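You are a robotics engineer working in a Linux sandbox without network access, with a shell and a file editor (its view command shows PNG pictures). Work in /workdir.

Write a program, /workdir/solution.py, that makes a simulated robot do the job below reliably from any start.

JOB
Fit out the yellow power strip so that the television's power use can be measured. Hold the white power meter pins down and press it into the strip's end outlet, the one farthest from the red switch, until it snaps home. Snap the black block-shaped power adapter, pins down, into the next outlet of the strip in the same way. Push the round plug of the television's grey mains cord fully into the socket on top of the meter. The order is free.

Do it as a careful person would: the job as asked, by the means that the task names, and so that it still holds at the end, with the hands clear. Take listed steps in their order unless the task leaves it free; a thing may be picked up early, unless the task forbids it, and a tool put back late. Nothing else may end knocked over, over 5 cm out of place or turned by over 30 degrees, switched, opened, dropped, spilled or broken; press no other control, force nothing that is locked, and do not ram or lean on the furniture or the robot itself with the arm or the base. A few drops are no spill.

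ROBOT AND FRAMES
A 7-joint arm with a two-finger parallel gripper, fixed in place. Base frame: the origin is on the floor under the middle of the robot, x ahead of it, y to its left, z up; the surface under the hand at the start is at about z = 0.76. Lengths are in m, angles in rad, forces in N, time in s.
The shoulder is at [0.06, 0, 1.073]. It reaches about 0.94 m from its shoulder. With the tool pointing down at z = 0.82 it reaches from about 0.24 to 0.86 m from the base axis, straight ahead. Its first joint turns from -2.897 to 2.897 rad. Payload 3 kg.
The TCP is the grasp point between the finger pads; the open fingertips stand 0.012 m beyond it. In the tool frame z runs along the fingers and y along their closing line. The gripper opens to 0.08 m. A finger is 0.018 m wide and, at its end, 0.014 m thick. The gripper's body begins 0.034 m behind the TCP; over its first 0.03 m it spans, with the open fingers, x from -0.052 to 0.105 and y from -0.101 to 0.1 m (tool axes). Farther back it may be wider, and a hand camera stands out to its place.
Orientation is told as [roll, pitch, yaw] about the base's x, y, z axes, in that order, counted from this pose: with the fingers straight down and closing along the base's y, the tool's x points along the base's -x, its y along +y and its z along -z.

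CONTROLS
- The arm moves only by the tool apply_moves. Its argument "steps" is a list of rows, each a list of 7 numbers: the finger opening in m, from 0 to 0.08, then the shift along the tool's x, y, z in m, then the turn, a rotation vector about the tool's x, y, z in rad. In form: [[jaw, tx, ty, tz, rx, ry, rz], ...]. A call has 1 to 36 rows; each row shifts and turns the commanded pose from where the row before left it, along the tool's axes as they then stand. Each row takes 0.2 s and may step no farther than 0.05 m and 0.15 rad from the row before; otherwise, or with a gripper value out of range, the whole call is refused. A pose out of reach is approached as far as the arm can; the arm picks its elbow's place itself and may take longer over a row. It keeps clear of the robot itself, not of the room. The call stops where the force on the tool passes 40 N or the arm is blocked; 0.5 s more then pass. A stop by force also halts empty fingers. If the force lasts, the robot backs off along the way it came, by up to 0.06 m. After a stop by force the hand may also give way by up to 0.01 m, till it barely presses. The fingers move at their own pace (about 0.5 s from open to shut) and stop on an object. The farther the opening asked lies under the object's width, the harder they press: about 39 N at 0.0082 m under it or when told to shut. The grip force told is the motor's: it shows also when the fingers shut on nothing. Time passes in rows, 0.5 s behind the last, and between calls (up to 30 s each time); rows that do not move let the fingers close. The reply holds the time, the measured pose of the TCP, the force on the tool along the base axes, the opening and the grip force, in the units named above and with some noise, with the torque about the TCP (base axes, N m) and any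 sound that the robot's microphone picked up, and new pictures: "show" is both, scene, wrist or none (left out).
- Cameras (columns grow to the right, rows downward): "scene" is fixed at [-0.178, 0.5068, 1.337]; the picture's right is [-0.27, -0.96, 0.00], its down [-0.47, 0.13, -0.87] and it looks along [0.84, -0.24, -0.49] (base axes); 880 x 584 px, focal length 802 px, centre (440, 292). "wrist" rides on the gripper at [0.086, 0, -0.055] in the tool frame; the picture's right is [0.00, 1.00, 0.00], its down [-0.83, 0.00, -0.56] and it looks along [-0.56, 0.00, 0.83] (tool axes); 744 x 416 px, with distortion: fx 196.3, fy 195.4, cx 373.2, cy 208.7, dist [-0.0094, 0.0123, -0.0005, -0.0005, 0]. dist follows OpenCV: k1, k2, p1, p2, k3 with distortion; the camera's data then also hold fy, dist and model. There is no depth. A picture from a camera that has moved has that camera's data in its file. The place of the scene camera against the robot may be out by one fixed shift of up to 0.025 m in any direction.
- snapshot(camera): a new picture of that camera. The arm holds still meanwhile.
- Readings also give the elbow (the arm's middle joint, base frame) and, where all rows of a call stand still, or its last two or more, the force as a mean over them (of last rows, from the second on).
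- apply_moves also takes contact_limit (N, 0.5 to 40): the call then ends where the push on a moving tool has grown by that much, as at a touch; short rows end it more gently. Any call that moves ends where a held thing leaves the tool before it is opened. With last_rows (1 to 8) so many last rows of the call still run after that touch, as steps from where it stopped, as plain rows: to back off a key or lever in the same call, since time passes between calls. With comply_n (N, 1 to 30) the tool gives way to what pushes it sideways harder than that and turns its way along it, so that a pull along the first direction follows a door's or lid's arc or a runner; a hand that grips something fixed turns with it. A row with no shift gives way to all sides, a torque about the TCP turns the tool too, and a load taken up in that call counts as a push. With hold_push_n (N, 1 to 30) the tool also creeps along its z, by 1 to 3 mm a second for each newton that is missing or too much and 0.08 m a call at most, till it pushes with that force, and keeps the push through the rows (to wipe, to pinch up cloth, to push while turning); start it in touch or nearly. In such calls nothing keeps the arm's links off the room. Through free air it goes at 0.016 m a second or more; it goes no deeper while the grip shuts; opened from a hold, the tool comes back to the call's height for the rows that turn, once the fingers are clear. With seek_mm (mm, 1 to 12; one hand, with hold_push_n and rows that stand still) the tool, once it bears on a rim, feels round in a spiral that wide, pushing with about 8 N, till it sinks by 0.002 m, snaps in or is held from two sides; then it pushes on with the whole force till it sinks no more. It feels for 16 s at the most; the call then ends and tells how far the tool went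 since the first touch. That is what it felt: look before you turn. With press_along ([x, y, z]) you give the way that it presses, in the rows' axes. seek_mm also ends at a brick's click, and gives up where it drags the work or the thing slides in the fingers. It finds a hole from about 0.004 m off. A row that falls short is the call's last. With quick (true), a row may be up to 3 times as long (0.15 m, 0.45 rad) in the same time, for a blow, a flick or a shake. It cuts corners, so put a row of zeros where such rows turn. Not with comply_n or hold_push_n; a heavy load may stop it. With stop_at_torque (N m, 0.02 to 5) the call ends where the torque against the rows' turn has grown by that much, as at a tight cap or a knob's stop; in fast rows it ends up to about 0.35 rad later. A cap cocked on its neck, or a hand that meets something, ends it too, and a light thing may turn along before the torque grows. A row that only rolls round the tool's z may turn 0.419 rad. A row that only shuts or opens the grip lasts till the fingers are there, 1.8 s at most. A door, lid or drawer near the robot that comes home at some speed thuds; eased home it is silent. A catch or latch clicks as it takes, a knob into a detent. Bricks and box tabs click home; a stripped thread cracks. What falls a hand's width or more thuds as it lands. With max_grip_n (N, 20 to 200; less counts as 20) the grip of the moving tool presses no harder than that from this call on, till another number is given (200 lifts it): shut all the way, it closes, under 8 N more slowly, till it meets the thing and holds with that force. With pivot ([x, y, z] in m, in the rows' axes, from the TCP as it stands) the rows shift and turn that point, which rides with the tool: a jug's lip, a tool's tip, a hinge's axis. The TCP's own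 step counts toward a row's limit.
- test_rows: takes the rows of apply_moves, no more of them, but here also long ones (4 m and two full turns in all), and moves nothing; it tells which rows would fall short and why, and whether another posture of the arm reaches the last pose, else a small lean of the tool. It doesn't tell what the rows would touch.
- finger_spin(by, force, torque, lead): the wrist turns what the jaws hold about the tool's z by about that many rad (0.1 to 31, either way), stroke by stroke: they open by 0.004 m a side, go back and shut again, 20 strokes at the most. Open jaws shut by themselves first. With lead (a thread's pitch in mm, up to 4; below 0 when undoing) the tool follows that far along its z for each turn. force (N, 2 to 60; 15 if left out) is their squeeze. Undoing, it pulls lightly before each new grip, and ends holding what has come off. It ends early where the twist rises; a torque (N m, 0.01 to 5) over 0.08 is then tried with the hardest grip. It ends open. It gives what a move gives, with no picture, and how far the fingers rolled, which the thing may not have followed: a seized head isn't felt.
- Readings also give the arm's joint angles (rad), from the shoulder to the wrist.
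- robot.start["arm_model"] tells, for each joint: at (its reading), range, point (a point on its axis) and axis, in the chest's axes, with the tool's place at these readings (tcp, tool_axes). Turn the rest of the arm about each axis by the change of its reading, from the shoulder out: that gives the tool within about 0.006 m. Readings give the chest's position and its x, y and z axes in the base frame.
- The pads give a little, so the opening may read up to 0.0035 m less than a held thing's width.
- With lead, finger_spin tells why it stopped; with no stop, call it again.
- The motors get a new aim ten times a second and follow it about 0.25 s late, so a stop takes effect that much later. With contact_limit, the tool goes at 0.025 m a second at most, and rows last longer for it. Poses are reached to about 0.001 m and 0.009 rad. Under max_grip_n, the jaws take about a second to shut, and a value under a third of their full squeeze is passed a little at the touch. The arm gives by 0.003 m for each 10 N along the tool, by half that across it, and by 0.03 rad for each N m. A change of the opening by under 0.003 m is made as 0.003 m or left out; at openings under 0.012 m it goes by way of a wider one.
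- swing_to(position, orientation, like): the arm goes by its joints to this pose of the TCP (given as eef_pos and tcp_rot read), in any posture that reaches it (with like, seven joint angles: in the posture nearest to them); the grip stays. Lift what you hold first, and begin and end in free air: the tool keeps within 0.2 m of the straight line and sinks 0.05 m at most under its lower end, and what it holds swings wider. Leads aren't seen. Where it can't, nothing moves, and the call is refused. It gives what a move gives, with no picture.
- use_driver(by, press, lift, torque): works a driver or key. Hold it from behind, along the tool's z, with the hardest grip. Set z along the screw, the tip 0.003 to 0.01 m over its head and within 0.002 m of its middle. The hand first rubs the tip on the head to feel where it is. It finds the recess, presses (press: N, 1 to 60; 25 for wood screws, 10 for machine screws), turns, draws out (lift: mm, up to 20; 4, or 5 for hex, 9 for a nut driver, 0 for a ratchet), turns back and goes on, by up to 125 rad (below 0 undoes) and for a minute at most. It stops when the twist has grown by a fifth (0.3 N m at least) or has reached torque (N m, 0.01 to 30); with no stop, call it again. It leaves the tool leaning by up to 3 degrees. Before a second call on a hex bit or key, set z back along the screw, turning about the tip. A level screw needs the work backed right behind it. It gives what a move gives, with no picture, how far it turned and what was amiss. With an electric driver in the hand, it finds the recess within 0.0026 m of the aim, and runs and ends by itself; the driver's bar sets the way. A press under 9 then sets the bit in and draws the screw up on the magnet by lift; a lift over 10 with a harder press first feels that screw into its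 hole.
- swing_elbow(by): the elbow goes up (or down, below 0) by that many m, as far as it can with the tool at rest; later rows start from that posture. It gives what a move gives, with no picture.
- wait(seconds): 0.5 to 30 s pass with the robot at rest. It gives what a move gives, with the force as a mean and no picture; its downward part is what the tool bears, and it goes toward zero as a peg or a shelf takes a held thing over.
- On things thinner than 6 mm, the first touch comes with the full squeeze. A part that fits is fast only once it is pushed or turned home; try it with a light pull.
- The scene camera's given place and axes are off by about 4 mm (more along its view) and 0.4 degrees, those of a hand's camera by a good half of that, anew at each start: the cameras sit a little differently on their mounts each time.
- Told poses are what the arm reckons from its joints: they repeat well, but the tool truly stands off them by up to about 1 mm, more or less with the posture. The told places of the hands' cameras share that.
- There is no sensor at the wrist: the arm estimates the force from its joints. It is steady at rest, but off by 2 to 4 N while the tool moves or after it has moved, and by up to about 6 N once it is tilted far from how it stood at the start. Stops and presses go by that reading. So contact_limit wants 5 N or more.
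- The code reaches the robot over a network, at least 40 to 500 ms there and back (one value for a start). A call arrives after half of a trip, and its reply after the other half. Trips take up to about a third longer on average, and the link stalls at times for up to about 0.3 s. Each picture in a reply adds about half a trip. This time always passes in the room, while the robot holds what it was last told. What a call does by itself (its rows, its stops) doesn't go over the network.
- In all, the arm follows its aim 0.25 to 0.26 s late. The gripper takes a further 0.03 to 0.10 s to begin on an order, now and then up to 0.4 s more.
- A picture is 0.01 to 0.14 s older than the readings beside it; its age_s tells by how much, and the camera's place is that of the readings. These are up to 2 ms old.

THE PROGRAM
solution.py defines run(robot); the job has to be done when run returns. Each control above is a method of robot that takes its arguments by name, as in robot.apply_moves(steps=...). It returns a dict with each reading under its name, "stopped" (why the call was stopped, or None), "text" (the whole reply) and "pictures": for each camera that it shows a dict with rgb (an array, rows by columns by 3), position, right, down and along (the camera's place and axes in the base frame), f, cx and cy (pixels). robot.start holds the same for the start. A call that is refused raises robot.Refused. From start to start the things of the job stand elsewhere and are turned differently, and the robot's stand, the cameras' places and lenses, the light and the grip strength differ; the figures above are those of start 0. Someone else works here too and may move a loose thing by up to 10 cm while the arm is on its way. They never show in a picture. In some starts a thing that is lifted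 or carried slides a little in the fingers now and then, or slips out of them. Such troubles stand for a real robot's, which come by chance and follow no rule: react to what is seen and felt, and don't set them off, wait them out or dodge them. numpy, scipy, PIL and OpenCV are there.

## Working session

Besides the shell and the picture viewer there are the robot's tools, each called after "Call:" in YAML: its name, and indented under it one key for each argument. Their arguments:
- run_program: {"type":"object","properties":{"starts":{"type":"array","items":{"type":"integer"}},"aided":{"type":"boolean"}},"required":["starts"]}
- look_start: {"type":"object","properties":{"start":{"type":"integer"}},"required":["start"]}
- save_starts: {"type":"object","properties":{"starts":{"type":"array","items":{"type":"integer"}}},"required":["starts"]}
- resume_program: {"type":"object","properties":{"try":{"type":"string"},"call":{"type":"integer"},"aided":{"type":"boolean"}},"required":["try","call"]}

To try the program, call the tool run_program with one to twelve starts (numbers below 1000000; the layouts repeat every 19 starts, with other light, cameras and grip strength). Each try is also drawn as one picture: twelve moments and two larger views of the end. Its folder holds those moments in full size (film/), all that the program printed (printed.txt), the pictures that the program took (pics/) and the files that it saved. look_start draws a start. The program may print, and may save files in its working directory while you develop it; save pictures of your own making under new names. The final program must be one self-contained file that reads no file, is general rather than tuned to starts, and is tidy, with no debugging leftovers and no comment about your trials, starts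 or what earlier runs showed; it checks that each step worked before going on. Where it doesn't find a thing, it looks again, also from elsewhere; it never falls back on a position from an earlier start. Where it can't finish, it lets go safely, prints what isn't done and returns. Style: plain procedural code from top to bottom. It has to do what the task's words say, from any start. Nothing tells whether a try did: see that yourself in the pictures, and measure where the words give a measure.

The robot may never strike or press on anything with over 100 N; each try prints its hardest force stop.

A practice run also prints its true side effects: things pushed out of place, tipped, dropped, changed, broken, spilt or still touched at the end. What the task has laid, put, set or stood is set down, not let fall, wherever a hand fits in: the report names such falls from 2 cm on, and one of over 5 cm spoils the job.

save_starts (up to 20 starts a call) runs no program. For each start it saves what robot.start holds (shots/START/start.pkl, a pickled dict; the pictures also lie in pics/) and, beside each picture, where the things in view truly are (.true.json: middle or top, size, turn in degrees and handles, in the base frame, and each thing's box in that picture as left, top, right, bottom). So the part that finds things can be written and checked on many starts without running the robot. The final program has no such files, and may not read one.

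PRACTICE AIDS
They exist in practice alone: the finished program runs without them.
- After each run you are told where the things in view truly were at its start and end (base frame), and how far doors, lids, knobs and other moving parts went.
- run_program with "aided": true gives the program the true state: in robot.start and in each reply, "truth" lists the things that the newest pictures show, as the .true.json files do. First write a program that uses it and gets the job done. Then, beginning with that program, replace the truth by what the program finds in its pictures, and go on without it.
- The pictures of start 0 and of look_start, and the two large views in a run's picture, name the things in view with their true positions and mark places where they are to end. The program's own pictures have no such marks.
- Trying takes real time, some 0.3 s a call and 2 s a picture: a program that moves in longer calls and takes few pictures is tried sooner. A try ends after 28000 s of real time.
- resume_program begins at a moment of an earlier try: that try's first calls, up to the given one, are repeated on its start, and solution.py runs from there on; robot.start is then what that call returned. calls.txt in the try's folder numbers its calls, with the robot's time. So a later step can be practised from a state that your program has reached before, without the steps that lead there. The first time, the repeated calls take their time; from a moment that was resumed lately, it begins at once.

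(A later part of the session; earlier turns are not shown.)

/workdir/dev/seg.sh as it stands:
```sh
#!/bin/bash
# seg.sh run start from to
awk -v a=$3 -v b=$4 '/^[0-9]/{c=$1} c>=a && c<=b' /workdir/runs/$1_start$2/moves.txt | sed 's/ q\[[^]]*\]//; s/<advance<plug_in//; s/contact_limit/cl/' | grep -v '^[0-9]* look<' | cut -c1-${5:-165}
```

```bash
cd /workdir && cat src/f_grasp.py
```

```text
# ---------------------------------------------------------------- grasping

def bounds(thing):
    points = np.vstack(thing.parts)
    return points.min(axis=0), points.max(axis=0)


def inside(points, thing, margin):
    """Which points, given in a thing's frame, lie within a margin of the box round it."""
    low, high = bounds(thing)
    return np.all((points > low - margin) & (points < high + margin), axis=-1)


def finger_points(opening):
    """Points that fill the fingers, in the tool's frame."""
    finger = np.array([(x, opening / 2 + y + max(0, -0.4 * z), z) for x in (-0.01, 0, 0.01)
                       for y in (0, 0.007, 0.014) for z in np.linspace(-0.03, 0.012, 7)])
    return np.vstack([finger, finger * [1, -1, 1]])


def collides(points, thing):
    """Whether one of the points lies in the strip or what is plugged in, leaving out the given thing."""
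    return any(inside(place(inv(state.places[other.name]), points), other, 0.003).any()
               for other in (STRIP, *state.home) if other is not thing)


def cells(points):
    """The columns and rows of the height map under these points."""
    counts = np.round((points[:, :2] - state.ground[0, 0, :2]) / GRAIN)
    return np.clip(counts, 0, len(state.ground) - 1).astype(np.int32)


def survey(thing):
    """Map how high things stand round a thing and its socket: as high as no view shows free air.

    The thing itself is left out unless it is None, and so are cords once they have barred every way to it.
    """
    state.ground = grid(shift(*state.places[(thing or PLUG).name][:2, 3], state.table), 0.5, GRAIN)
    seen, known = np.zeros((2, *state.ground.shape[:2]), np.float32)
    for height in np.arange(GRAIN, CEILING + GRAIN / 2, GRAIN):
        room = np.max([sample(view.room, project(view, state.ground + [0, 0, height])) for view in state.views], axis=0)
        seen[room < CEILING - height + GRAIN / 2] = height
    seen = np.minimum(seen, rank_filter(seen, -2, size=3))
    if state.barred:
        seen = cv2.morphologyEx(seen, cv2.MORPH_OPEN, np.ones((7, 7)))
    for other in filter(None, (STRIP, *state.home, thing)):
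        shape = place(state.places[other.name], np.vstack(other.parts + other.feet))
        under = cv2.fillConvexPoly(np.zeros(seen.shape, np.uint8), cv2.convexHull(cells(shape)), 1)
        top = np.float32(shape[:, 2].max() - state.table)
        if other is not STRIP:
            cord = (other is PLUG) & (seen > top)
            seen[(cv2.dilate(under, np.ones((3, 3))) > 0) & ~cord] = 0
        if other is not thing:
            known = np.maximum(known, under * top)
    state.skyline = np.maximum(seen, known)


def depths(points, skyline):
    """How far each point lies under the top of what stands on the table there."""
    return state.table + skyline[tuple(cells(points).T[::-1])] - points[:, 2]


def crowding(points, thing):
    """How many of the points may meet something as they come down; infinite if they surely do."""
    if points[:, 2].min() < state.table + (0.0015 if thing is PLUG else 0.004) or collides(points, thing):
        return np.inf
    return np.count_nonzero(depths(points, state.skyline) > 0)


def over(tool, distance):
    """The tool pose from which the fingers slide down along a thing's sides to this one."""
    up = np.array([0, 0, 1]) - tool[2, 1] * tool[:3, 1]
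    return frame(distance * up / norm(up)) @ tool


def hand_crowding(tool, opening, thing):
    """The crowding of the open hand as it is lowered to this pose."""
    return crowding(place(tool, np.vstack([BODY, finger_points(opening)])), thing)


def can_reach(tool, rise=0.07):
    return posture(tool) is not None and posture(over(tool, rise)) is not None


def grip(tool, width, cost=0):
    """A way to hold a thing: the tool's pose in the thing's frame, the width between the pads, and a cost."""
    return SimpleNamespace(tool=tool, width=width, opening=min(width + 0.024, OPEN), cost=cost)


def neck_grips(pose):
    """Grips on the plug's neck: along it, or with the fingertips across it if it lies too flat for that."""
    grips = [grip(tool_at(NECK, yaw, lean), NECK_WIDTH, 5 * abs(lean))
             for yaw in range(0, 360, 10) for lean in (0, -10, 10, -20, 20, -30, 30, -45, 45)]
    for yaw, lean, cost in ((180, 22, 500), (180, 12, 550), (0, -40, 600)) if tilt_of(pose) > 70 else ():
        tool = tool_at(place(pose, NECK), heading(pose[:3, 2]) + yaw, lean)
        floor = state.table + (0.002 if lowest(PLUG, pose) < 0.02 else lowest(PLUG, pose) + 0.006)
        too_low = floor - place(tool, finger_points(NECK_WIDTH))[:, 2].min()
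        grips.append(grip(inv(pose) @ tool @ shift(z=min(too_low / tool[2, 2], 0)), NECK_WIDTH, cost))
    return grips


def pressing_grips(thing, pose):
    """The grips in which a thing can be brought into a socket; the deeper ones hold it more safely.

    The adapter also has slanting ones, for when it lies on its side.
    """
    if thing is PLUG:
        return neck_grips(pose)
    if thing is ADAPTER:
        middle, sides = (0, -0.002), ((90, 0.048, 0), (-90, 0.048, 30), (0, 0.064, 60), (180, 0.064, 60))
        slants = (-0.013, 0.018, 180, -56), (0.008, 0.022, 0, -56), (0.008, 0.031, 180, 34)
    else:
        middle, sides, slants = (-0.004, 0), ((180, 0.06, 0), (0, 0.06, 100)), ()
    grips = [grip(tool_at((*middle, height), yaw, lean), width, cost + extra) for yaw, width, cost in sides
             for height, lean, extra in ((0.019, 0, 0), (0.028, 0, 40), (0.028, -18, 80), (0.028, 18, 80))]
    return grips + [grip(tool_at((x, middle[1], height), yaw, lean), 0.064, 250) for x, height, yaw, lean in slants]


def too_slant(thing, tool):
    """Whether a grip, given in the thing's frame, can only stand the adapter in its socket and not press it home."""
    return thing is ADAPTER and (tilt_of(tool @ DOWN) > 25 or norm(tool[:2, 3]) > 0.016)


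def turning_grips(thing):
    """Grips from all round a thing that keep off the meter's keys."""
    if thing is PLUG:
        return [grip(tool_at(point, yaw, lean), width, cost)
                for point, width, cost in (((0, 0, 0.005), 0.036, 0), (NECK, NECK_WIDTH, 300))
                for yaw in range(0, 360, 15) for lean in range(-110, 115, 10)]
    low, high = bounds(thing)
    if thing is ADAPTER:
        sides = ((0, None, 0.048), (1, None, 0.064))
    else:
        sides = ((1, None, 0.06), (2, low[0] + 0.009, 0.039), (2, -0.015, 0.044))
    grips = []
    for (axis, x, width), (depth, cost), angle, sign in product(sides, ((0.014, 0), (0.006, 80)), range(32), (1, -1)):
        back, across = np.roll(turn("x", 11.25 * angle)[:3, 1], axis), sign * np.eye(3)[axis]
        inner = (high - low) / 2 - depth
        point = (low + high) / 2 + np.clip(0.08 * back, -inner, inner)
        tool = frame((x or point[0], *point[1:]), np.transpose([np.cross(back, across), across, -back]))
        fingers = place(tool, finger_points(width))
        on_keys = thing is METER and np.all((fingers > METER_KEYS[0]) & (fingers < METER_KEYS[1]), axis=1).any()
        if not on_keys and not inside(place(tool, BODY), thing, 0.003).any():
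            grips.append(grip(tool, width, cost))
    return grips


def meets_stub(pose, way):
    """Whether a finger would land on the stub of the adapter's cord as it comes down to this grip."""
    lowering = [over(pose @ way.tool, height) for height in np.arange(0, 0.05, 0.005)]
    x, y, z = np.vstack([place(inv(tool) @ pose, CORD_STUB) for tool in lowering]).T
    return np.any((abs(x) < 0.011) & (abs(y) > way.width / 2) & (z < 0.014))


def grip_cost(thing, pose, way):
    """How awkward it is to hold the thing in this way where it has this pose."""
    tool = pose @ way.tool
    lean = tilt_of(tool @ DOWN)
    crowd = hand_crowding(tool, way.opening, thing) if lean < 60 else np.inf
    tried = sum(norm(tool[:3, 3] - other[:3, 3]) < 0.015 and abs(tool[:3, 1] @ other[:3, 1]) > 0.96
                for other in state.blocked)
    if crowd > 70 or tried > 1 or thing is ADAPTER and meets_stub(pose, way):
        return np.inf
    hidden = min(crowding(place(tool, LINE_OF_SIGHT), thing), 20) if thing is PLUG else 0
    return way.cost + 5 * (crowd + hidden) + crowd ** 2 / 4 + lean ** 2 / 40 + 200 * abs(tool[2, 1]) + 500 * tried


def suits_socket(thing, socket, way):
    """Whether the hand can bring the thing to its socket when it holds it in this way."""
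    tool = socket @ shift(z=PIN_LENGTH / 2 * too_slant(thing, way.tool)) @ way.tool
    stations = [shift(0.004, 0.004) @ tool] + [frame(stand_off(tool)) @ tool] * (thing is PLUG)
    return np.isfinite(hand_crowding(tool, way.opening, thing)) and all(can_reach(at, 0.035) for at in stations)


def stand_off(tool):
    """The shift that brings the camera to where it sees past the plug in the fingers."""
    return -0.024 * level(tool[:3, 0])


def usable_grips(thing, pose, grips):
    """Those of the grips, with their costs, that the hand can take where the thing lies; the best first."""
    costs = [grip_cost(thing, pose, way) for way in grips]
    for index in np.argsort(costs):
        if np.isfinite(costs[index]) and can_reach(pose @ grips[index].tool, 0.2):
            yield grips[index], costs[index]


def wrist_turn(start, goal):
    """How far the wrist has to turn between two tool poses."""
    first, last = (wrap(lean_and_yaw(tool)[1] - heading(tool[:3, 3]) - 45) for tool in (start, goal))
    return abs(last - first)


def stands_at(thing, pose, view):
    """Whether a view shows the thing at this pose."""
    def doubts(other):
        return step_between(pose, other)[2:] / [0.001, 0.03, 0.03, 0.05]

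    if state.load is not None:
        held = cover(view, [place(view.tool @ state.load.held, part) for part in state.load.thing.parts])
        view = SimpleNamespace(**vars(view))
        view.clear = view.clear & (1 - cv2.dilate(held, np.ones((7, 7))))
    seen, share = fit([view], thing, pose, (8, 6, 4, 3, 2), doubts)
    print("unmoved", round(share, 2), np.round(step_between(pose, seen) * 1000))
    moved = norm(place(seen, thing.anchor) - place(pose, thing.anchor))
    return share > (0.2 if thing is PLUG else 0.4) and moved < 0.006


def check_unmoved(thing, pose, view):
    if not stands_at(thing, pose, view):
        raise Trouble(f"the {thing.name} is no longer where it was")


def take(thing, pose, way):
    """Grasp a thing where it lies."""
    tool = pose @ way.tool
    print("take", thing.name, "yaw", np.round(lean_and_yaw(tool)[1]), "lean", round(tilt_of(tool @ DOWN)), "theta", round(tilt_of(way.tool @ DOWN)), "crowd", hand_crowding(tool, way.opening, thing))
    state.jaw = way.opening
    travel(over(tool, 0.07))
    state.blocked.append(tool)
    check_unmoved(thing, pose, look())
    if not move(tool, within=0.0012, contact_limit=10) and gap(hand(), tool)[0] > 0.002:
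        raise Trouble(f"the hand met something on its way to the {thing.name}")
    check_unmoved(thing, pose, look())
    miss = step_between(hand(), tool)
    set_jaw(SHUT)
    state.load = SimpleNamespace(thing=thing, held=shift(miss[0], 0, miss[2]) @ inv(way.tool), way=way, taken=pose,
                                 yaw=lean_and_yaw(tool)[1])
    check_held()
    state.blocked, state.barred = [], False


def check_held():
    load = state.load
    if abs(state.reply["opening"] - load.way.width) > 0.0035:
        note(load.thing, hand() @ load.held)
        raise Trouble(f"the {load.thing.name} is not between the fingers")


def carry(pose, **options):
    """Move the hand so that the thing in it goes straight to this pose."""
    arrived = move(pose @ inv(state.load.held), stride=0.01, twist=0.07, contact_limit=12, **options)
    check_held()
    if not arrived:
        raise Trouble(f"the {state.load.thing.name} could not be carried on")


def turning_aside(way):
    """The way with its turn made at the end that is away from the strip, which the plug's cord would sweep along."""
    start, line = way[0][:3, 3], (way[-1] - way[0])[:3, 3]
    gone = np.minimum(np.arange(len(way)) * CARRY_STRIDE / (norm(line) + 1e-9), 1)
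    gone = 1 - gone[::-1] if by_strip(start + line) else gone
    return [frame(start + part * line, step[:3, :3]) for part, step in zip(gone, way)]


def route(pose):
    """Tool poses that take the held thing to a pose, round or low over whatever is in the way, so that
    it cannot fall far; and for each, whether the thing would brush the strip if it slid down in the fingers."""
    load, patch = state.load, np.ones((3, 3))
    without_cords = cv2.morphologyEx(state.skyline, cv2.MORPH_OPEN, patch)
    skyline = cv2.dilate(state.skyline if load.thing is METER else without_cords, patch)
    cord = [CORD_ARCH] * (load.thing is PLUG)
    shape = place(load.held, np.vstack([lattice(*bounds(load.thing)), *load.thing.feet, *cord]))
    whole = np.vstack([shape, finger_points(load.way.width), BODY])
    straight, options = way_between(hand(), pose @ inv(load.held), CARRY_STRIDE, 0.07), []
    straight = turning_aside(straight) if load.thing is PLUG else straight
    for end in place(straight[0], whole), place(straight[-1], whole):
        underside = np.ones_like(skyline)
        np.minimum.at(underside, tuple(cells(end).T[::-1]), np.maximum(end[:, 2] - state.table, 0))
        skyline = np.minimum(skyline, cv2.erode(underside, patch))
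    aside = np.cross([0, 0, 1], (straight[-1] - straight[0])[:3, 3])
    arch = np.sin([np.pi * gap(straight[0], step)[0] / (gap(straight[0], straight[-1])[0] + 1e-9) for step in straight])
    for bow in (0, 0.15, -0.15, 0.3, -0.3):
        way = [frame(bow * part * aside) @ step for part, step in zip(arch, straight)]
        rises = maximum_filter1d([depths(place(step, whole), skyline).max() for step in way], 3) + load.thing.clearance
        options.append((rises.mean() + 0.03 * abs(bow), [shift(z=rise) @ step for rise, step in zip(rises, way)]))
    stops = min(options, key=lambda option: option[0])[1]
    return stops, [collides(place(shift(z=-0.025) @ stop, shape), load.thing) for stop in stops]


def can_bring(pose):
    """Whether the hand reaches, and has room, to bring the thing to this pose as it holds it now."""
    tool = pose @ inv(state.load.held)
    return posture(tool) is not None and np.isfinite(crowding(place(tool, BODY), state.load.thing))


def transport(pose):
    """Carry the held thing to a pose in legs, and look after each how it is held; give those views."""
    load, first, views, stalls = state.load, state.load.held, [], 0
    while len(views) < 25 and stalls < 3:
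        stops, risky = route(pose)
        leg = [hand(), *stops[:1 + np.count_nonzero(np.cumsum(np.where(risky[1:], 5, 1)) <= 10)]]
        print("transport", [int(1000 * lowest(state.load.thing, stop @ state.load.held)) for stop in leg])
        steps = []
        for start, goal in zip(leg, leg[1:]):
            count = int(gap(start, goal)[0] / 0.015) + 1
            steps += [step_between(start, goal) / count] * count
        smooth = send(steps, contact_limit=12)
        check_held()
        views.append(look())
        if not measure_held(views[-1]) and load.thing is not PLUG:
            raise Trouble(f"the {load.thing.name} cannot be made out in the fingers")
        if gap(load.held, first)[1] > 15 and not can_bring(pose):
            raise Trouble(f"the {load.thing.name} has swung in the fingers")
        if smooth and leg[-1] is stops[-1]:
            carry(pose)
            return views
        stalls += not smooth or gap(hand(), leg[-1])[1] > 4
    raise Trouble(f"the {load.thing.name} met something on its way")


def measure_held(view):
    """Find how the thing sits in the fingers, where it may have slid or swung; tell whether it could be made out."""
    load, before = state.load, state.load.held
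    across, roll = inv(before)[:3, 1], 0.05 if load.thing is PLUG else 0.01

    def fitted(start, play, reaches):
        def doubts(pose):
            held = inv(view.tool) @ pose
            return [*(place(before, inv(held)[:3, 3]) / play), *((held[:3, :3] @ across)[[0, 2]] / roll)]

        return fit([view], load.thing, view.tool @ start, reaches, doubts)

    if load.thing is PLUG:
        tight, loose = (0.0003, 0.0004, 0.0003), (0.0003, 0.0004, 0.1)
    else:
        tight, loose = (0.001, 0.0004, 0.001), (0.01, 0.0004, 0.1)
    pose, share = fitted(before, tight, (12, 8, 6, 4, 3, 2, 2))
    unchanged = fitted(before, tight, (3, 2, 2))
    if load.thing is PLUG and unchanged[1] > share - 0.15:
        pose, share = unchanged
    if share < (0.85 if load.thing is PLUG else 0.7):
        swings = [turn("y", angle) for angle in (-40, -24, -10, 0, 10, 24, 40)]
        starts = [swing @ shift(z=slide) @ before for slide in np.arange(0, 0.035, 0.008) for swing in swings]
        if load.thing is not PLUG:
            starts += [shift(z=slide) @ swing @ before for slide in np.arange(0.016, 0.06, 0.008) for swing in swings]
        slid = max((fitted(start, loose, (10, 8, 6, 5, 4, 3, 2, 2)) for start in starts), key=lambda entry: entry[1])
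        if slid[1] > max(share + (0.1 if load.thing is PLUG else 0.3), 0.6):
            pose, share = slid
    print("held", round(share, 2), np.round(step_between(inv(before), inv(pose) @ view.tool) * [1e3, 1e3, 1e3, 57.3, 57.3, 57.3], 1))
    if share > 0.35:
        load.held = inv(view.tool) @ pose
    return share > (0.2 if load.thing is PLUG else 0.35)


def rise_freely():
    """Lift the hand bit by bit; tell whether it got clear without a cord tugging at it."""
    for _ in range(5):
        move(over(hand(), 0.022), within=0.01)
        rest(2)
        print("rise", state.reply["force"])
        if state.reply["force"][2] < -4:
            return False
    return True


def shed_cord():
    """Turn the open hand to and fro just over the plug, so that its cord slides off if it lies over a finger."""
    move(raised(over(hand(), 0.045), 0.11), stride=0.02, within=0.01)
    middle, yaw, state.jaw = hand()[:3, 3], lean_and_yaw(hand())[1], OPEN
    for tool in (tool_at(middle, yaw + angle) for angle in (0, 70, 0, -70, 0)):
        if posture(tool) is not None:
            move(tool, within=0.01, contact_limit=10)


def let_go():
    """Open the fingers and lift the hand clear; if the plug's cord has wound round it, turn it back first."""
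    load, pose = state.load, hand() @ state.load.held
    loose_plug = load.thing is PLUG and not has_snapped()
    roomy = loose_plug and not collides(place(hand(), finger_points(OPEN)), PLUG)
    set_jaw(OPEN if roomy else load.way.opening)
    note(load.thing, pose)
    state.load, low = None, over(hand(), 0.025)
    if loose_plug:
        shed_cord()
    if load.thing is not PLUG:
        move(hand() @ shift(z=-0.045), stride=0.02, within=0.01, contact_limit=10)
        move(over(hand(), 0.03), within=0.01)
    elif not rise_freely():
        move(low, within=0.01)
        move(tool_at(place(pose, NECK) + [0, 0, 0.035], load.yaw), within=0.01, contact_limit=10)
        rise_freely()


def downward():
    """The direction of the held thing's pins, in the tool's axes."""
    return -state.load.held[:3, 2]


def bear(force):
    """Bring the push along the held thing's pins to about this force."""
    for _ in range(4):
        rest(1)
        excess = -np.dot(state.reply["force"], hand()[:3, :3] @ downward()) - force
        if abs(excess) < 6 or (force == 0 and excess < 0):
            return
        send([np.r_[-downward() * excess * 0.0003, 0, 0, 0]])


def free_spot(near, room):
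    """A place on the bare table, in easy reach and close to the given point, with room round it."""
    space = cv2.distanceTransform(np.uint8(cv2.medianBlur(state.skyline, 3) < 0.012), cv2.DIST_L2, 5) * GRAIN
    cost = (norm(state.ground[..., :2] - near[:2], axis=2) + 6 * np.maximum(room - space, 0)
            + 3 * np.maximum(abs(norm(state.ground[..., :2], axis=2) - 0.6) - 0.1, 0))
    return state.ground.reshape(-1, 3)[cost.argmin()]


def set_down(pose, push=5):
    """Lower the held thing until it bears on what is under this pose."""
    transport(shift(z=0.01) @ pose)
    move(shift(z=-0.012) @ pose @ inv(state.load.held), stride=0.002, contact_limit=push)


def sweep(thing, pose, tips):
    """Lead the shut fingertips through these points to push a thing; tell whether there is room to do so."""
    for yaw in (0, 180):
        stroke = [tool_at(tip + [0, 0, 0.012], heading(tips[-1] - tips[0]) + yaw) for tip in tips]
        if all(can_reach(tool) and hand_crowding(tool, SHUT, thing) < 70 for tool in stroke):
            state.jaw = SHUT
            travel(over(stroke[0], 0.07))
            check_unmoved(thing, pose, look())
            if not move(stroke[0], within=0.0015, contact_limit=8):
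                raise Trouble(f"the fingers met something on their way to the {thing.name}")
            send([step_between(a, b) for a, b in zip(stroke, stroke[1:])], contact_limit=12)
            move(over(hand(), 0.07), within=0.01)
            return True
    return False


def tip_up(pose):
    """Roll the meter, which lies on its side or leans to it, back onto its pins; tell whether there is room."""
    side, ahead, hull = np.sign(pose[2, 1]), -level(pose[:3, 2]), np.vstack(METER.parts + METER.feet)
    rolled, arc = pose, []
    for _ in range(int(np.degrees(np.arctan2(abs(pose[2, 1]), pose[2, 2])) / 6)):
        arc.append(place(rolled, (-0.012, 0.023 * side, 0.043)) - 0.009 * ahead)
        pivot = hull[place(rolled @ turn("x", -6 * side), hull)[:, 2].argmin()]
        rolled = rolled @ frame(pivot) @ turn("x", -6 * side) @ frame(-pivot)
    landing = place(frame(0.015 * ahead) @ rolled, lattice(*bounds(METER)))
    print("tip up", round(tilt_of(pose)), collides(landing, METER))
    return not collides(landing, METER) and sweep(METER, pose, [arc[0] - 0.015 * ahead, *arc])


def shove(thing, pose):
    """Push a thing toward a spot that has more room round it; tell whether the fingers can get behind it."""
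    middle = place(pose, (-0.01 if thing is METER else 0, 0, thing.anchor[2]))
    body, spot = place(pose, lattice(*bounds(thing), 0.005)), free_spot(middle, 0.1)
    for veer in (0, 45, -45, 90, -90):
        ahead = turn("z", heading(spot - middle) + veer)[:3, 0]
        lane = body[abs(np.cross(body - middle, ahead)[:, 2]) < 0.016]
        under_top = max(lane[:, 2].max() - 0.012, state.table + PLATE_HEIGHT + 0.004)
        height = middle[2] - 0.004 if thing is PLUG else under_top
        behind = ((lane[lane[:, 2] > height - 0.005] - middle) @ ahead).min(initial=0) - 0.016
        tips = [np.r_[(middle + (behind + along) * ahead)[:2], height] for along in np.arange(0, 0.05, 0.008)]
        print("shove", veer, round(heading(ahead)))
        if not collides(middle[None] + 0.035 * ahead, thing) and sweep(thing, pose, tips):
            return True
    return False


def stage_cost(thing, pose, goal, steps_left, socket):
    """How far from ready a thing would be if it were set down in the goal pose."""
    if thing is PLUG:
        return 500 * steps_left + 2 * gap(pose, goal)[1]
    if thing is ADAPTER:
        pull = norm(place(goal, CORD_STUB[0]) - place(socket, CORD_STUB[0]))
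        return 500 * steps_left + 2500 * pull + min(choose_grip(thing, goal, socket)[1], 1000)
    if steps_left < 0.5:
        crowd = hand_crowding(goal @ pressing_grips(thing, goal)[0].tool, OPEN, thing)
        facing = crowd / 10 - goal[:3, 0] @ socket[:3, 0]
    else:
        righted = place(frame(-0.05 * level(goal[:3, 2])) @ goal, lattice(*bounds(thing)))
        facing = goal[:3, 2] @ level(goal[:3, 3]) + 6 * collides(righted, thing)
    return 500 * steps_left + 50 * facing


def best_stage(thing, pose, grips):
    """One of the grips, given with their costs, and the pose in which it best sets the thing down; or None."""
    socket, spot = state.places[STRIP.name] @ thing.seat, free_spot(place(pose, thing.anchor), thing.room)
    goals = [(steps_left, resting(thing, spot, turn("z", heading(pose[:3, 0]) + yaw) @ turn(axis, angle)))
             for steps_left, axis, angles in thing.stages for angle in angles for yaw in range(0, 360, 30)]
    goals = [(stage_cost(thing, pose, goal, steps_left, socket), goal) for steps_left, goal in goals]
    options = []
    for (way, cost), (worth, goal) in product(grips, goals):
        effort = grip_cost(thing, goal, way) + wrist_turn(pose @ way.tool, goal @ way.tool) / 3
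        options.append((cost + worth + effort, way, goal))
    for cost, way, goal in sorted(options, key=lambda option: option[0]):
        if np.isfinite(cost) and can_reach(goal @ way.tool):
            print("turn over", round(cost), round(tilt_of(pose)), "->", round(tilt_of(goal)), np.round(spot, 3), "lean", round(tilt_of(goal @ way.tool @ DOWN)))
            return way, goal
    return None


def turn_over(thing, pose):
    """Set a thing that lies awkwardly down again where there is room, a step nearer to being ready."""
    if thing is PLUG:
        pose = frame(pose[:3, 3]) @ turn("z", heading(pose[:3, 2])) @ turn("y", tilt_of(pose))
    stage = best_stage(thing, pose, islice(usable_grips(thing, pose, turning_grips(thing)), 50))
    if stage is not None:
        take(thing, pose, stage[0])
        set_down(stage[1])
        let_go()
    elif not (thing is PLUG and draw_out(pose) or shove(thing, pose)):
        state.barred = True
        raise Trouble(f"there is no way to take hold of the {thing.name}")
```

```bash
cd /workdir && cat src/f_plug.py src/g_insert.py src/h_main.py
```

```text
# ---------------------------------------------------------------- the plug's cord and twist

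def trace_cord(pose):
    """Poses along the first stretch of the plug's cord, each with its z axis along the cord."""
    insets = [cv2.distanceTransform(np.uint8(view.grey > 0.25), cv2.DIST_L2, 3) for view in state.views]
    bends = [turn("z", side) @ turn("y", angle) @ shift(z=0.01) for side in range(0, 360, 30) for angle in (5, 15, 30)]
    paths = [(0, [pose @ shift(z=0.05)])]
    for _ in range(16):
        paths = [(cost + tilt_of(bend) / 300, path + [path[-1] @ bend]) for cost, path in paths for bend in bends]
        ends, misses = np.array([[path[-1][:3, 3] for _, path in paths]]), 0
        for view, inset in zip(state.views, insets):
            pixels, radius = project(view, ends), view.lens[0, 0] * CORD_WIDTH / 2 / norm(ends - view.told[:3, 3], axis=2)
            misses += sample(view.clear, pixels) * np.maximum(1 - sample(inset, pixels) / radius, 0)
        paths = [(cost + miss, path) for (cost, path), miss in zip(paths, misses[0])]
        paths = sorted(paths, key=lambda entry: entry[0])[:30]
    print("trace", round(paths[0][0], 1), np.round(paths[0][1][-1][:3, 3], 3))
    return paths[0][1]


def draw_out(pose):
    """Take the plug by its cord and draw it to a spot with more room; tell whether the cord offers a hold."""
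    goal = resting(PLUG, free_spot(place(pose, PLUG.anchor), PLUG.room), frame(axes=pose[:3, :3]))
    grips = [grip(inv(pose) @ tool_at(raised(link, 0.017)[:3, 3], heading(link[:3, 2]) + yaw + skew, lean), CORD_WIDTH,
                  20 * index + abs(skew)) for index, link in enumerate(trace_cord(pose))
             for yaw, skew, lean in product((0, 180), (0, -20, 20), (0, -20, 20))]
    for way, _ in usable_grips(PLUG, pose, grips):
        tool = raised(goal @ way.tool, 0.02)
        if can_reach(tool) and np.isfinite(hand_crowding(tool, way.opening, PLUG)):
            print("draw out", way.cost, np.round((pose @ way.tool)[:3, 3], 3), np.round(tool[:3, 3], 3))
            take(PLUG, pose, way)
            for stop in [*route(tool @ state.load.held)[0][::3], tool]:
                carry(stop @ state.load.held)
            let_go()
            return True
    return False


def side_viewpoints(pose):
    """Tool poses on different sides of the plug, as low as there is room, from which its pins show; the best first."""
    survey(None)
    skyline, whole = cv2.dilate(state.skyline, np.ones((5, 5))), np.vstack([BODY, finger_points(OPEN)])
    pins, view, options = place(pose, (0, 0, -PIN_LENGTH / 2)), state.views[-1], []
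    distances, leans, asides = (0.09, 0.12, 0.16, 0.2), (25, 45), (-60, -40, 0, 40, 60)
    for side, distance, lean, aside in product(range(0, 360, 15), distances, leans, asides):
        tool = tool_at((0, 0, 0), side + 180 + aside, lean)
        tool = frame(pins + place(turn("z", side), (distance, 0, 0.35 * distance)) - place(tool, CAMERA)) @ tool
        tool = shift(z=max(depths(place(tool, whole), skyline).max() + 0.012, 0)) @ tool
        camera, seen = place(tool, CAMERA), place(view.tool @ inv(tool), lattice(pins - 0.02, pins + 0.02, 0.05))
        if sample(view.clear, project(view, seen)[None]).all() and not collides(np.linspace(camera, pins), PLUG):
            eye, depth = place(inv(pose), camera), place(inv(view.told), seen)[:, 2].mean()
            options.append((min(1 - 0.8 * eye[2] / norm(eye[:2]), 1) * norm(eye[:2]) / norm(eye) / depth, side, tool))
    sides = []
    for shown, side, tool in sorted(options, key=lambda option: -option[0]):
        if shown > 1.5 and all(abs(wrap(side - other)) > 35 for other in sides) and can_reach(tool):
            sides.append(side)
            yield tool


def look_low(tool):
    travel(over(tool, 0.07))
    if not move(tool, contact_limit=8):
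        raise Trouble("the hand met something on its way down")
    view = look()
    move(over(tool, 0.07), within=0.01)
    return view


def find_twist(pose):
    """The plug's pose, turned about its axis to where its pins are; None if they cannot be made out."""
    views, twists, tools = list(state.views)[-6:], np.arange(-180, 180, 2), side_viewpoints(pose)
    views += map(look_low, islice(tools, 2))
    while True:
        pose, share = fit(views, PLUG, pose, (4, 3, 2, 2))
        evidence = gaussian_filter1d(sum(pin_evidence(view, PLUG, pose, twists) for view in views), 3, mode="wrap")
        best = twists[evidence.argmax()]
        lead = evidence.max() - evidence[abs(wrap(twists - best)) > 25].max()
        tool = next(tools, None)
        if lead > 1.5 or tool is None:
            break
        views.append(look_low(tool))
    print("twist", len(views) - 6, round(share, 2), round(evidence.max(), 2), round(lead, 2), "yaw", round(heading((pose @ turn("z", best))[:3, 0])))
    note(PLUG, pose @ turn("z", best))
    return pose @ turn("z", best) if share > 0.4 and lead > 0.2 else None


def upright(tool):
    """The tool pose without its lean."""
    return tool_at(tool[:3, 3], lean_and_yaw(tool)[1])


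def stand_cost(stand, socket):
    """How awkward it is to stand the held plug up in this pose, swing the hand upright and go on to the socket."""
    tool = stand @ inv(state.load.held)
    joints = [posture(tool), posture(over(tool, 0.03)), posture(upright(tool))]
    if any(angles is None for angles in joints):
        return np.inf
    effort = norm(joints[0] - state.reply["joint angles"]) + norm(joints[0] - joints[2])
    crowd = crowding(place(tool, np.vstack([BODY, WRIST])), PLUG)
    return 5 * crowd + 30 * effort + 10 * tilt_of(stand) + wrist_turn(tool, socket @ inv(state.load.held))


def ready_for(socket, most_lean):
    """Whether the hand can bring the plug to the socket as it holds it now, leaning no more than this."""
    way = grip(inv(state.load.held), NECK_WIDTH)
    return tilt_of(way.tool @ DOWN) < most_lean and suits_socket(PLUG, socket, way)


def swing_upright(socket):
    """Press the held plug onto the table, and swing the hand about its neck toward the vertical."""
    load, neck = state.load, place(state.load.held, NECK)
    pose = hand() @ load.held
    stand = shift(*place(pose, (0, 0, -PIN_LENGTH))) @ turn("z", lean_and_yaw(pose @ DOWN)[1]) @ shift(z=PIN_LENGTH)
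    for tool in way_between(hand(), upright(hand()), twist=0.25)[1:]:
        bear(25)
        over_pins = np.r_[place(stand, NECK)[:2], place(hand(), neck)[2]]
        move(frame(over_pins - place(tool, neck)) @ tool, twist=0.06, within=0.01)
        load.held = frame(neck - place(inv(hand()) @ stand, NECK)) @ inv(hand()) @ stand
        print("stood", state.reply["force"], round(tilt_of(hand() @ DOWN)), _truth("television plug")["tilt"])
        if ready_for(socket, 25):
            break
    load.taken, load.way.tool = stand, inv(load.held)
    carry(shift(z=0.02) @ stand)
    measure_held(look())


def straighten(socket):
    """If the hand leans too much for the socket, stand the plug on its pins and swing the hand upright over it."""
    spot = free_spot(place(state.load.taken, PLUG.anchor), 0.06)
    for _ in range(4):
        if ready_for(socket, 55):
            return
        facing = turn("z", heading(state.load.held[2, :3]))
        stand = min((resting(PLUG, spot, turn("z", yaw) @ facing @ turn("y", tilt) @ inv(facing))
                     for yaw in range(0, 360, 15) for tilt in (0, 7, 14)), key=lambda stand: stand_cost(stand, socket))
        print("stand", stand_cost(stand, socket), np.round(spot, 3), lean_and_yaw(stand @ inv(state.load.held)), tilt_of(stand))
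        if np.isinf(stand_cost(stand, socket)):
            break
        set_down(stand)
        swing_upright(socket)
    raise Trouble("the plug cannot be straightened in the fingers")


# ---------------------------------------------------------------- plugging in

def height_over(socket):
    """How far the held thing's face stands over the socket's plate."""
    return (inv(socket) @ hand() @ state.load.held)[2, 3]


def lower(distance, limit):
    """Go along the pins until the push has grown by the limit."""
    count = int(distance / 0.002) + 1
    send([np.r_[downward() * distance / count, 0, 0, 0]] * count, contact_limit=limit)


def rock():
    """Push on the held thing and rock it on its face until it snaps, in case it is cocked in the slots."""
    held, last = state.load.held, np.eye(4)
    angles = (4, 7) if state.load.thing is PLUG else (2, 3)
    for angle, side in [(0, 0), *product(angles, range(0, 360, 60)), (0, 0)]:
        tipped = held @ turn("z", side) @ turn("y", angle) @ turn("z", -side) @ inv(held)
        smooth = send([step_between(last, tipped) / 4] * 4, hold_push_n=25, press_along=downward().tolist())
        print("rock", angle, side, has_snapped(), state.reply["force"])
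        check_held()
        if has_snapped() or not smooth:
            break
        last = tipped
    bear(0)


def press_home(socket):
    """Push on the held thing until it snaps or the push is as hard as it may be; tell whether its pins went in."""
    start = height_over(socket)
    for give in (0.016, 0.02):
        lower(max(height_over(socket), 0) + give, 32)
        rest(2)
        print("press", 32 if give < 0.02 else 35, "snap" * has_snapped(), round(height_over(socket) * 1000, 1), state.reply["force"])
        bear(0)
        if has_snapped():
            return True
        check_held()
        if height_over(socket) < -0.005:
            break
    sunk = start - height_over(socket)
    measure_held(look())
    if np.isinf(depth_in(socket, hand() @ state.load.held)):
        return False
    rock()
    return has_snapped() or sunk > 0.002


def feel_in(socket):
    """Lower the held thing onto the socket and feel for the slots; tell whether the pins went in."""
    carry(socket @ shift(z=PIN_LENGTH + 0.004), within=0.0006)
    lower(0.011, 6)
    entered = max(height_over(socket), PIN_LENGTH) - 0.004
    print("touch", round(height_over(socket) * 1000, 1))
    if height_over(socket) > entered:
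        rest(3, hold_push_n=12, seek_mm=4, press_along=downward().tolist())
        print("seek", np.round(step_between(socket, hand() @ state.load.held) * [1e3, 1e3, 1e3, 57.3, 57.3, 57.3], 1), str(state.reply["stopped"])[17:60])
    check_held()
    if height_over(socket) < entered and norm(step_between(socket, hand() @ state.load.held)[:2]) > 0.005:
        measure_held(look())
    return height_over(socket) < entered


def sight_socket(views, socket):
    """The socket's pose by the newest view that shows its slots, as long as the last view bears that out."""
    thing = state.load.thing
    base, outlets = (METER, SOCKETS[3:]) if thing is PLUG else (STRIP, SOCKETS[:3])
    for index, (view, reach) in enumerate(product(views[:-5:-1], (0.012, 0.045))):
        seen = measure_sockets([view], socket, [inv(thing.seat) @ outlet for outlet in outlets], reach)
        if seen is not None and (index == 0 or stands_at(base, seen @ inv(thing.seat), views[-1])):
            print("socket", index, np.round(step_between(socket, seen) * [1e3, 1e3, 1e3, 57.3, 57.3, 57.3], 1))
            return seen
    check_unmoved(base, socket @ inv(thing.seat), views[-1])
    return socket


def approach(socket):
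    """Carry the held thing to just over the socket, following that if it has been moved; give the socket's pose."""
    load = state.load
    for _ in range(3):
        aside = stand_off(socket @ inv(load.held)) * (load.thing is PLUG)
        expected, socket = socket, sight_socket(transport(frame(aside) @ socket @ shift(z=PIN_LENGTH + 0.012)), socket)
        note(STRIP, socket @ inv(load.thing.seat))
        if gap(expected, socket)[0] < 0.012:
            return socket
    raise Trouble("the socket does not stay in its place")


def insert(socket):
    """Carry the held thing to the socket and press it in, or only stand it there if it needs a better grip for that.

    The round plug may have twisted in the fingers, so it is tried a little to either side as well.
    """
    load = state.load
    for twist in np.diff((0, -8, 8, -16, 18) if load.thing is PLUG else (0, 0, 0), prepend=0):
        socket = approach(socket)
        if not measure_held(look()):
            raise Trouble(f"the {load.thing.name} cannot be made out in the fingers")
        load.held = load.held @ turn("z", twist)
        carry(socket @ shift(z=PIN_LENGTH + 0.01))
        entered = feel_in(socket)
        if entered and too_slant(load.thing, inv(load.held)):
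            lower(max(height_over(socket) - PIN_LENGTH / 2, 0) + 0.003, 12)
            bear(0)
            return
        if entered and press_home(socket):
            return
        bear(0)
        carry(shift(z=0.012) @ hand() @ load.held)
    raise Trouble(f"the pins of the {load.thing.name} do not find the slots")


# ---------------------------------------------------------------- the job

def return_pose():
    """Where to put the held thing back: as it lay if the hand can do that, else with the hand as it was then.

    The adapter is rather laid down leaning, because its cord easily topples it off its pins.
    """
    load = state.load
    if load.thing is ADAPTER:
        stage = best_stage(ADAPTER, hand() @ load.held, [(grip(inv(load.held), load.way.width), 0)])
        if stage is not None:
            return stage[1]
    if can_bring(load.taken):
        return load.taken
    pose = load.taken @ load.way.tool @ load.held
    return shift(z=lowest(load.thing, load.taken) - lowest(load.thing, pose)) @ pose


def put_back():
    """After a mishap, set down whatever is still in the fingers and lift the hand clear."""
    load = state.load
    if load is not None and state.reply["opening"] > 0.004:
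        try:
            bear(0)
            if gap(hand() @ load.held, load.taken)[0] > 0.008:
                set_down(return_pose())
        except Trouble as trouble:
            print(f"While putting it back: {trouble}.")
        if state.reply["opening"] > 0.004:
            move(shift(z=-0.12) @ hand(), stride=0.005, contact_limit=5)
    if load is None:
        move(over(hand(), 0.07), stride=0.02, within=0.01)
    else:
        let_go()


def choose_grip(thing, pose, socket):
    """The best grip that suits both where the thing lies and its socket, or None; and its cost."""
    options = [(None, np.inf)]
    for way, cost in islice(usable_grips(thing, pose, pressing_grips(thing, pose)), 40):
        cost += wrist_turn(pose @ way.tool, socket @ way.tool) / 3
        if suits_socket(thing, socket, way):
            options.append((way, cost))
        elif thing is PLUG and suits_socket(thing, socket, grip(upright(way.tool), way.width)):
            options.append((way, cost + 300))
    return min(options, key=lambda option: option[1])


def choose_plug_grip(pose, socket):
    """The plug's pose with its twist, and the best grip for it; the grip is None if it has to be moved first."""
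    depth, twisted = depth_in(socket, pose), None
    if np.isfinite(depth):
        twisted = socket @ shift(z=depth)
    elif any(usable_grips(PLUG, pose, neck_grips(pose))):
        twisted = find_twist(pose)
        survey(PLUG)
    for swivel in (ELBOW_UP, ELBOW_ASIDE):
        state.swivel = swivel
        way = None if twisted is None else choose_grip(PLUG, twisted, socket)[0]
        if way is not None:
            return twisted, way
    return pose, None


def check_seated(thing):
    """Look whether a thing is home now, and whether those before it still are."""
    strip = state.places[STRIP.name]
    views = look_round(place(strip @ thing.seat, thing.anchor))
    for other in list(state.home):
        pose, share = fit(views, other, strip @ other.seat)
        print("still", other.name, round(share, 2), round(1000 * (pose - strip @ other.seat)[2, 3], 1))
        if share > 0.7 and pose[2, 3] > (strip @ other.seat)[2, 3] + SEATED:
            state.home.remove(other)
    pose = seen_in_socket(views, thing, strip @ thing.seat)
    if has_snapped() and pose is not None and depth_in(strip @ thing.seat, pose) < SEATED:
        state.home.append(thing)


def advance(thing):
    """Take a thing from wherever it is a step on toward its socket."""
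    state.views.clear()
    state.task = thing.name
    state.jaw, state.swivel, state.headroom = OPEN, ELBOW_UP, 0.25 if METER in state.home else 0.2
    socket = find(STRIP) @ thing.seat
    pose = find(thing)
    depth = depth_in(socket, pose)
    if has_snapped() and depth < SEATED:
        state.home.append(thing)
        return
    state.snapped.discard(thing.name)
    look_wide(place(pose, thing.anchor))
    survey(thing)
    pose, way = choose_plug_grip(pose, socket) if thing is PLUG else (pose, choose_grip(thing, pose, socket)[0])
    tried, state.remedy = state.remedy, None
    crowded = way and thing is not PLUG and np.isinf(depth) and hand_crowding(pose @ way.tool, way.opening, thing) > 8
    if way is None or crowded and tried is not turn_over:
        leans = thing is METER and abs(pose[2, 1]) > 0.4 and pose[2, 2] > (0.3 if tried is tip_up else -0.3)
        state.remedy = tip_up if leans and tip_up(pose) else turn_over
        if state.remedy is turn_over:
            turn_over(thing, pose)
        return
    take(thing, pose, way)
    if np.isfinite(depth):
        press_home(socket)
    else:
        if thing is PLUG:
            straighten(socket)
        insert(socket)
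    let_go()
    check_seated(thing)


def plug_in(thing):
    """Get one thing home, starting afresh after each mishap."""
    for _ in range(8):
        try:
            advance(thing)
        except (Trouble, state.robot.Refused) as trouble:
            print(f"Starting afresh: {trouble}.")
            put_back()
        if thing in state.home:
            note(STRIP, state.places[STRIP.name])
            return


def run(robot):
    begin(robot)
    for _ in range(2):
        for thing in THINGS:
            if thing not in state.home and (thing is not PLUG or METER in state.home):
                plug_in(thing)
    with suppress(OutOfReach):
        move(drawn_in(raised(hand(), 0.3)), within=0.01)
    for thing in THINGS:
        print(f"The {thing.name} is {'' if thing in state.home else 'NOT '}plugged in.")
```

```bash
cd /workdir && ls runs | tail -5 && cat runs/069_start2033/printed.txt | cut -c1-170 | tail -70; dev/seg.sh 069 2033 238 252; dev/seg.sh 069 2033 296 306
```

```text
065_start2041
065_start2042
067_start2036
068_start3044
069_start2033
CRASH steps=rows, **options)
                  ~~~~~~~~~~~~~~~~~~~~~~~^^^^^^^^^^^^^^^^^^^^^^^
  File "solution.py", line 1717, in call
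    if len(s.log)>globals().get("_CAP",1100): raise SystemError('dev cap')
                                              ^^^^^^^^^^^^^^^^^^^^^^^^^^^^
SystemError: dev cap

238 move<travel<look_low<find_twist<g {} n2 | t1322 p[0.3632, 0.5043, 0.9256] r[ -0.4 -25.1 179.8] F[-0.6, 2.1, 1.5] op0.0794  
239 move<look_low<find_twist<g<choose_plug_grip {'cl': 8} n2 | t1325 p[0.3641, 0.5032, 0.8573] r[   0.1  -25.1 -179.9] F[-2.1, 0.1, 1.5] op0.0794  
241 move<look_low<find_twist<g<choose_plug_grip {} n2 | t1327 p[0.3632, 0.5038, 0.9267] r[   0.1  -24.9 -179.9] F[0.3, 1.5, -1.1] op0.0794  
   ## twist 2 0.67 11.63 3.36 yaw -119
   ##   truth plug: dyaw 0 tilt 94/95 d [-1.  1. -1.]
   ## take television plug yaw 154.0 lean 22 theta 73 crowd 4
242 move<travel<take {} n2 | t1330 p[0.3642, 0.504, 1.0101] r[   0.   -24.9 -180. ] F[-0.6, 2.7, -1.5] op0.0346  
243 travel<take {} n0 | t1332 p[0.4656, 0.4032, 1.0097] r[ -0.1 -22.  153.9] F[-0.6, 0.9, -0.9] op0.0346  
244 move<travel<take {} n4 | t1333 p[0.4655, 0.4041, 0.847] r[ -0.1 -22.1 153.9] F[0.8, 2.4, -0.2] op0.0346  
   ## unmoved 0.73 [ 0.  0. -1.  1. -6.  7.]
246 move<take {'cl': 10} n2 | t1338 p[0.4654, 0.4033, 0.7809] r[ -0.2 -22.  153.9] F[-0.9, 0.6, 2.4] op0.0346 stopped in row 2: the force on the tool changed by as m
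   ## Starting afresh: the hand met something on its way to the television plug.
247 move<put_back<plug_in {} n4 | t1339 p[0.465, 0.4034, 0.8502] r[ -0.1 -22.  153.8] F[0.0, 1.4, 0.4] op0.0346  
248 move<travel<look<inspect_strip<inspect_strip {} n4 | t1341 p[0.465, 0.4041, 1.0094] r[  0.3 -21.6 153.7] F[-0.6, 1.0, -0.3] op0.0798  
249 travel<look<inspect_strip<inspect_strip<inspect<find {} n0 | t1342 p[0.4975, 0.5632, 1.0092] r[   0.1   20.  -141.5] F[-0.7, 1.8, -1.5] op0.0798  
250 move<travel<look<inspect_strip<inspect_strip {} n2 | t1343 p[0.498, 0.5628, 0.9554] r[   0.    20.1 -141.6] F[-1.6, 1.6, 0.5] op0.0798  
252 move<travel<look<inspect_strip<inspect_strip {} n2 | t1345 p[0.4985, 0.5633, 1.0093] r[   0.    20.  -141.7] F[1.0, 2.7, -0.2] op0.0798  
297 move<look_low<find_twist<g<choose_plug_grip {} n2 | t1424 p[0.3638, 0.5035, 0.9266] r[   0.1  -25.  -179.8] F[0.6, 0.8, 0.1] op0.0798  
   ## twist 2 0.67 11.01 3.51 yaw -119
   ##   truth plug: dyaw -0 tilt 94/95 d [-0.  1. -1.]
   ## take television plug yaw 153.0 lean 22 theta 73 crowd 3
298 move<travel<take {} n2 | t1428 p[0.3643, 0.5034, 1.0094] r[   0.2  -25.2 -179.9] F[0.1, 0.8, -0.1] op0.035  
299 travel<take {} n0 | t1429 p[0.4658, 0.4032, 1.0098] r[  0.2 -22.2 153.3] F[-1.2, 2.0, 0.6] op0.035  
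300 move<travel<take {} n4 | t1430 p[0.466, 0.4039, 0.8474] r[ -0.1 -21.9 153.6] F[-0.8, 0.7, -0.2] op0.035  
   ## unmoved 0.74 [  1.   1.  -1.  14. -25.  11.]
302 move<take {'cl': 10} n2 | t1435 p[0.4651, 0.404, 0.7807] r[ -0.2 -21.8 153.1] F[0.2, 2.2, 1.6] op0.035 stopped in row 2: the force on the tool changed by as much
   ## Starting afresh: the hand met something on its way to the television plug.
303 move<put_back<plug_in {} n4 | t1436 p[0.4656, 0.4033, 0.8497] r[ -0.1 -21.8 153. ] F[-1.4, 1.5, -1.1] op0.035  
304 move<travel<look<inspect_strip<inspect_strip {} n4 | t1438 p[0.4653, 0.4033, 1.01] r[  0.  -21.8 153. ] F[-1.7, 1.8, -0.9] op0.0798  
305 travel<look<inspect_strip<inspect_strip<inspect<find {} n0 | t1440 p[0.4981, 0.5631, 1.0095] r[  -0.1   19.8 -141.4] F[-0.9, 0.7, 0.3] op0.0798  
306 move<travel<look<inspect_strip<inspect_strip {} n2 | t1440 p[0.4975, 0.5633, 0.9553] r[   0.    20.3 -141.5] F[-1.7, 1.0, 0.8] op0.0798  
```

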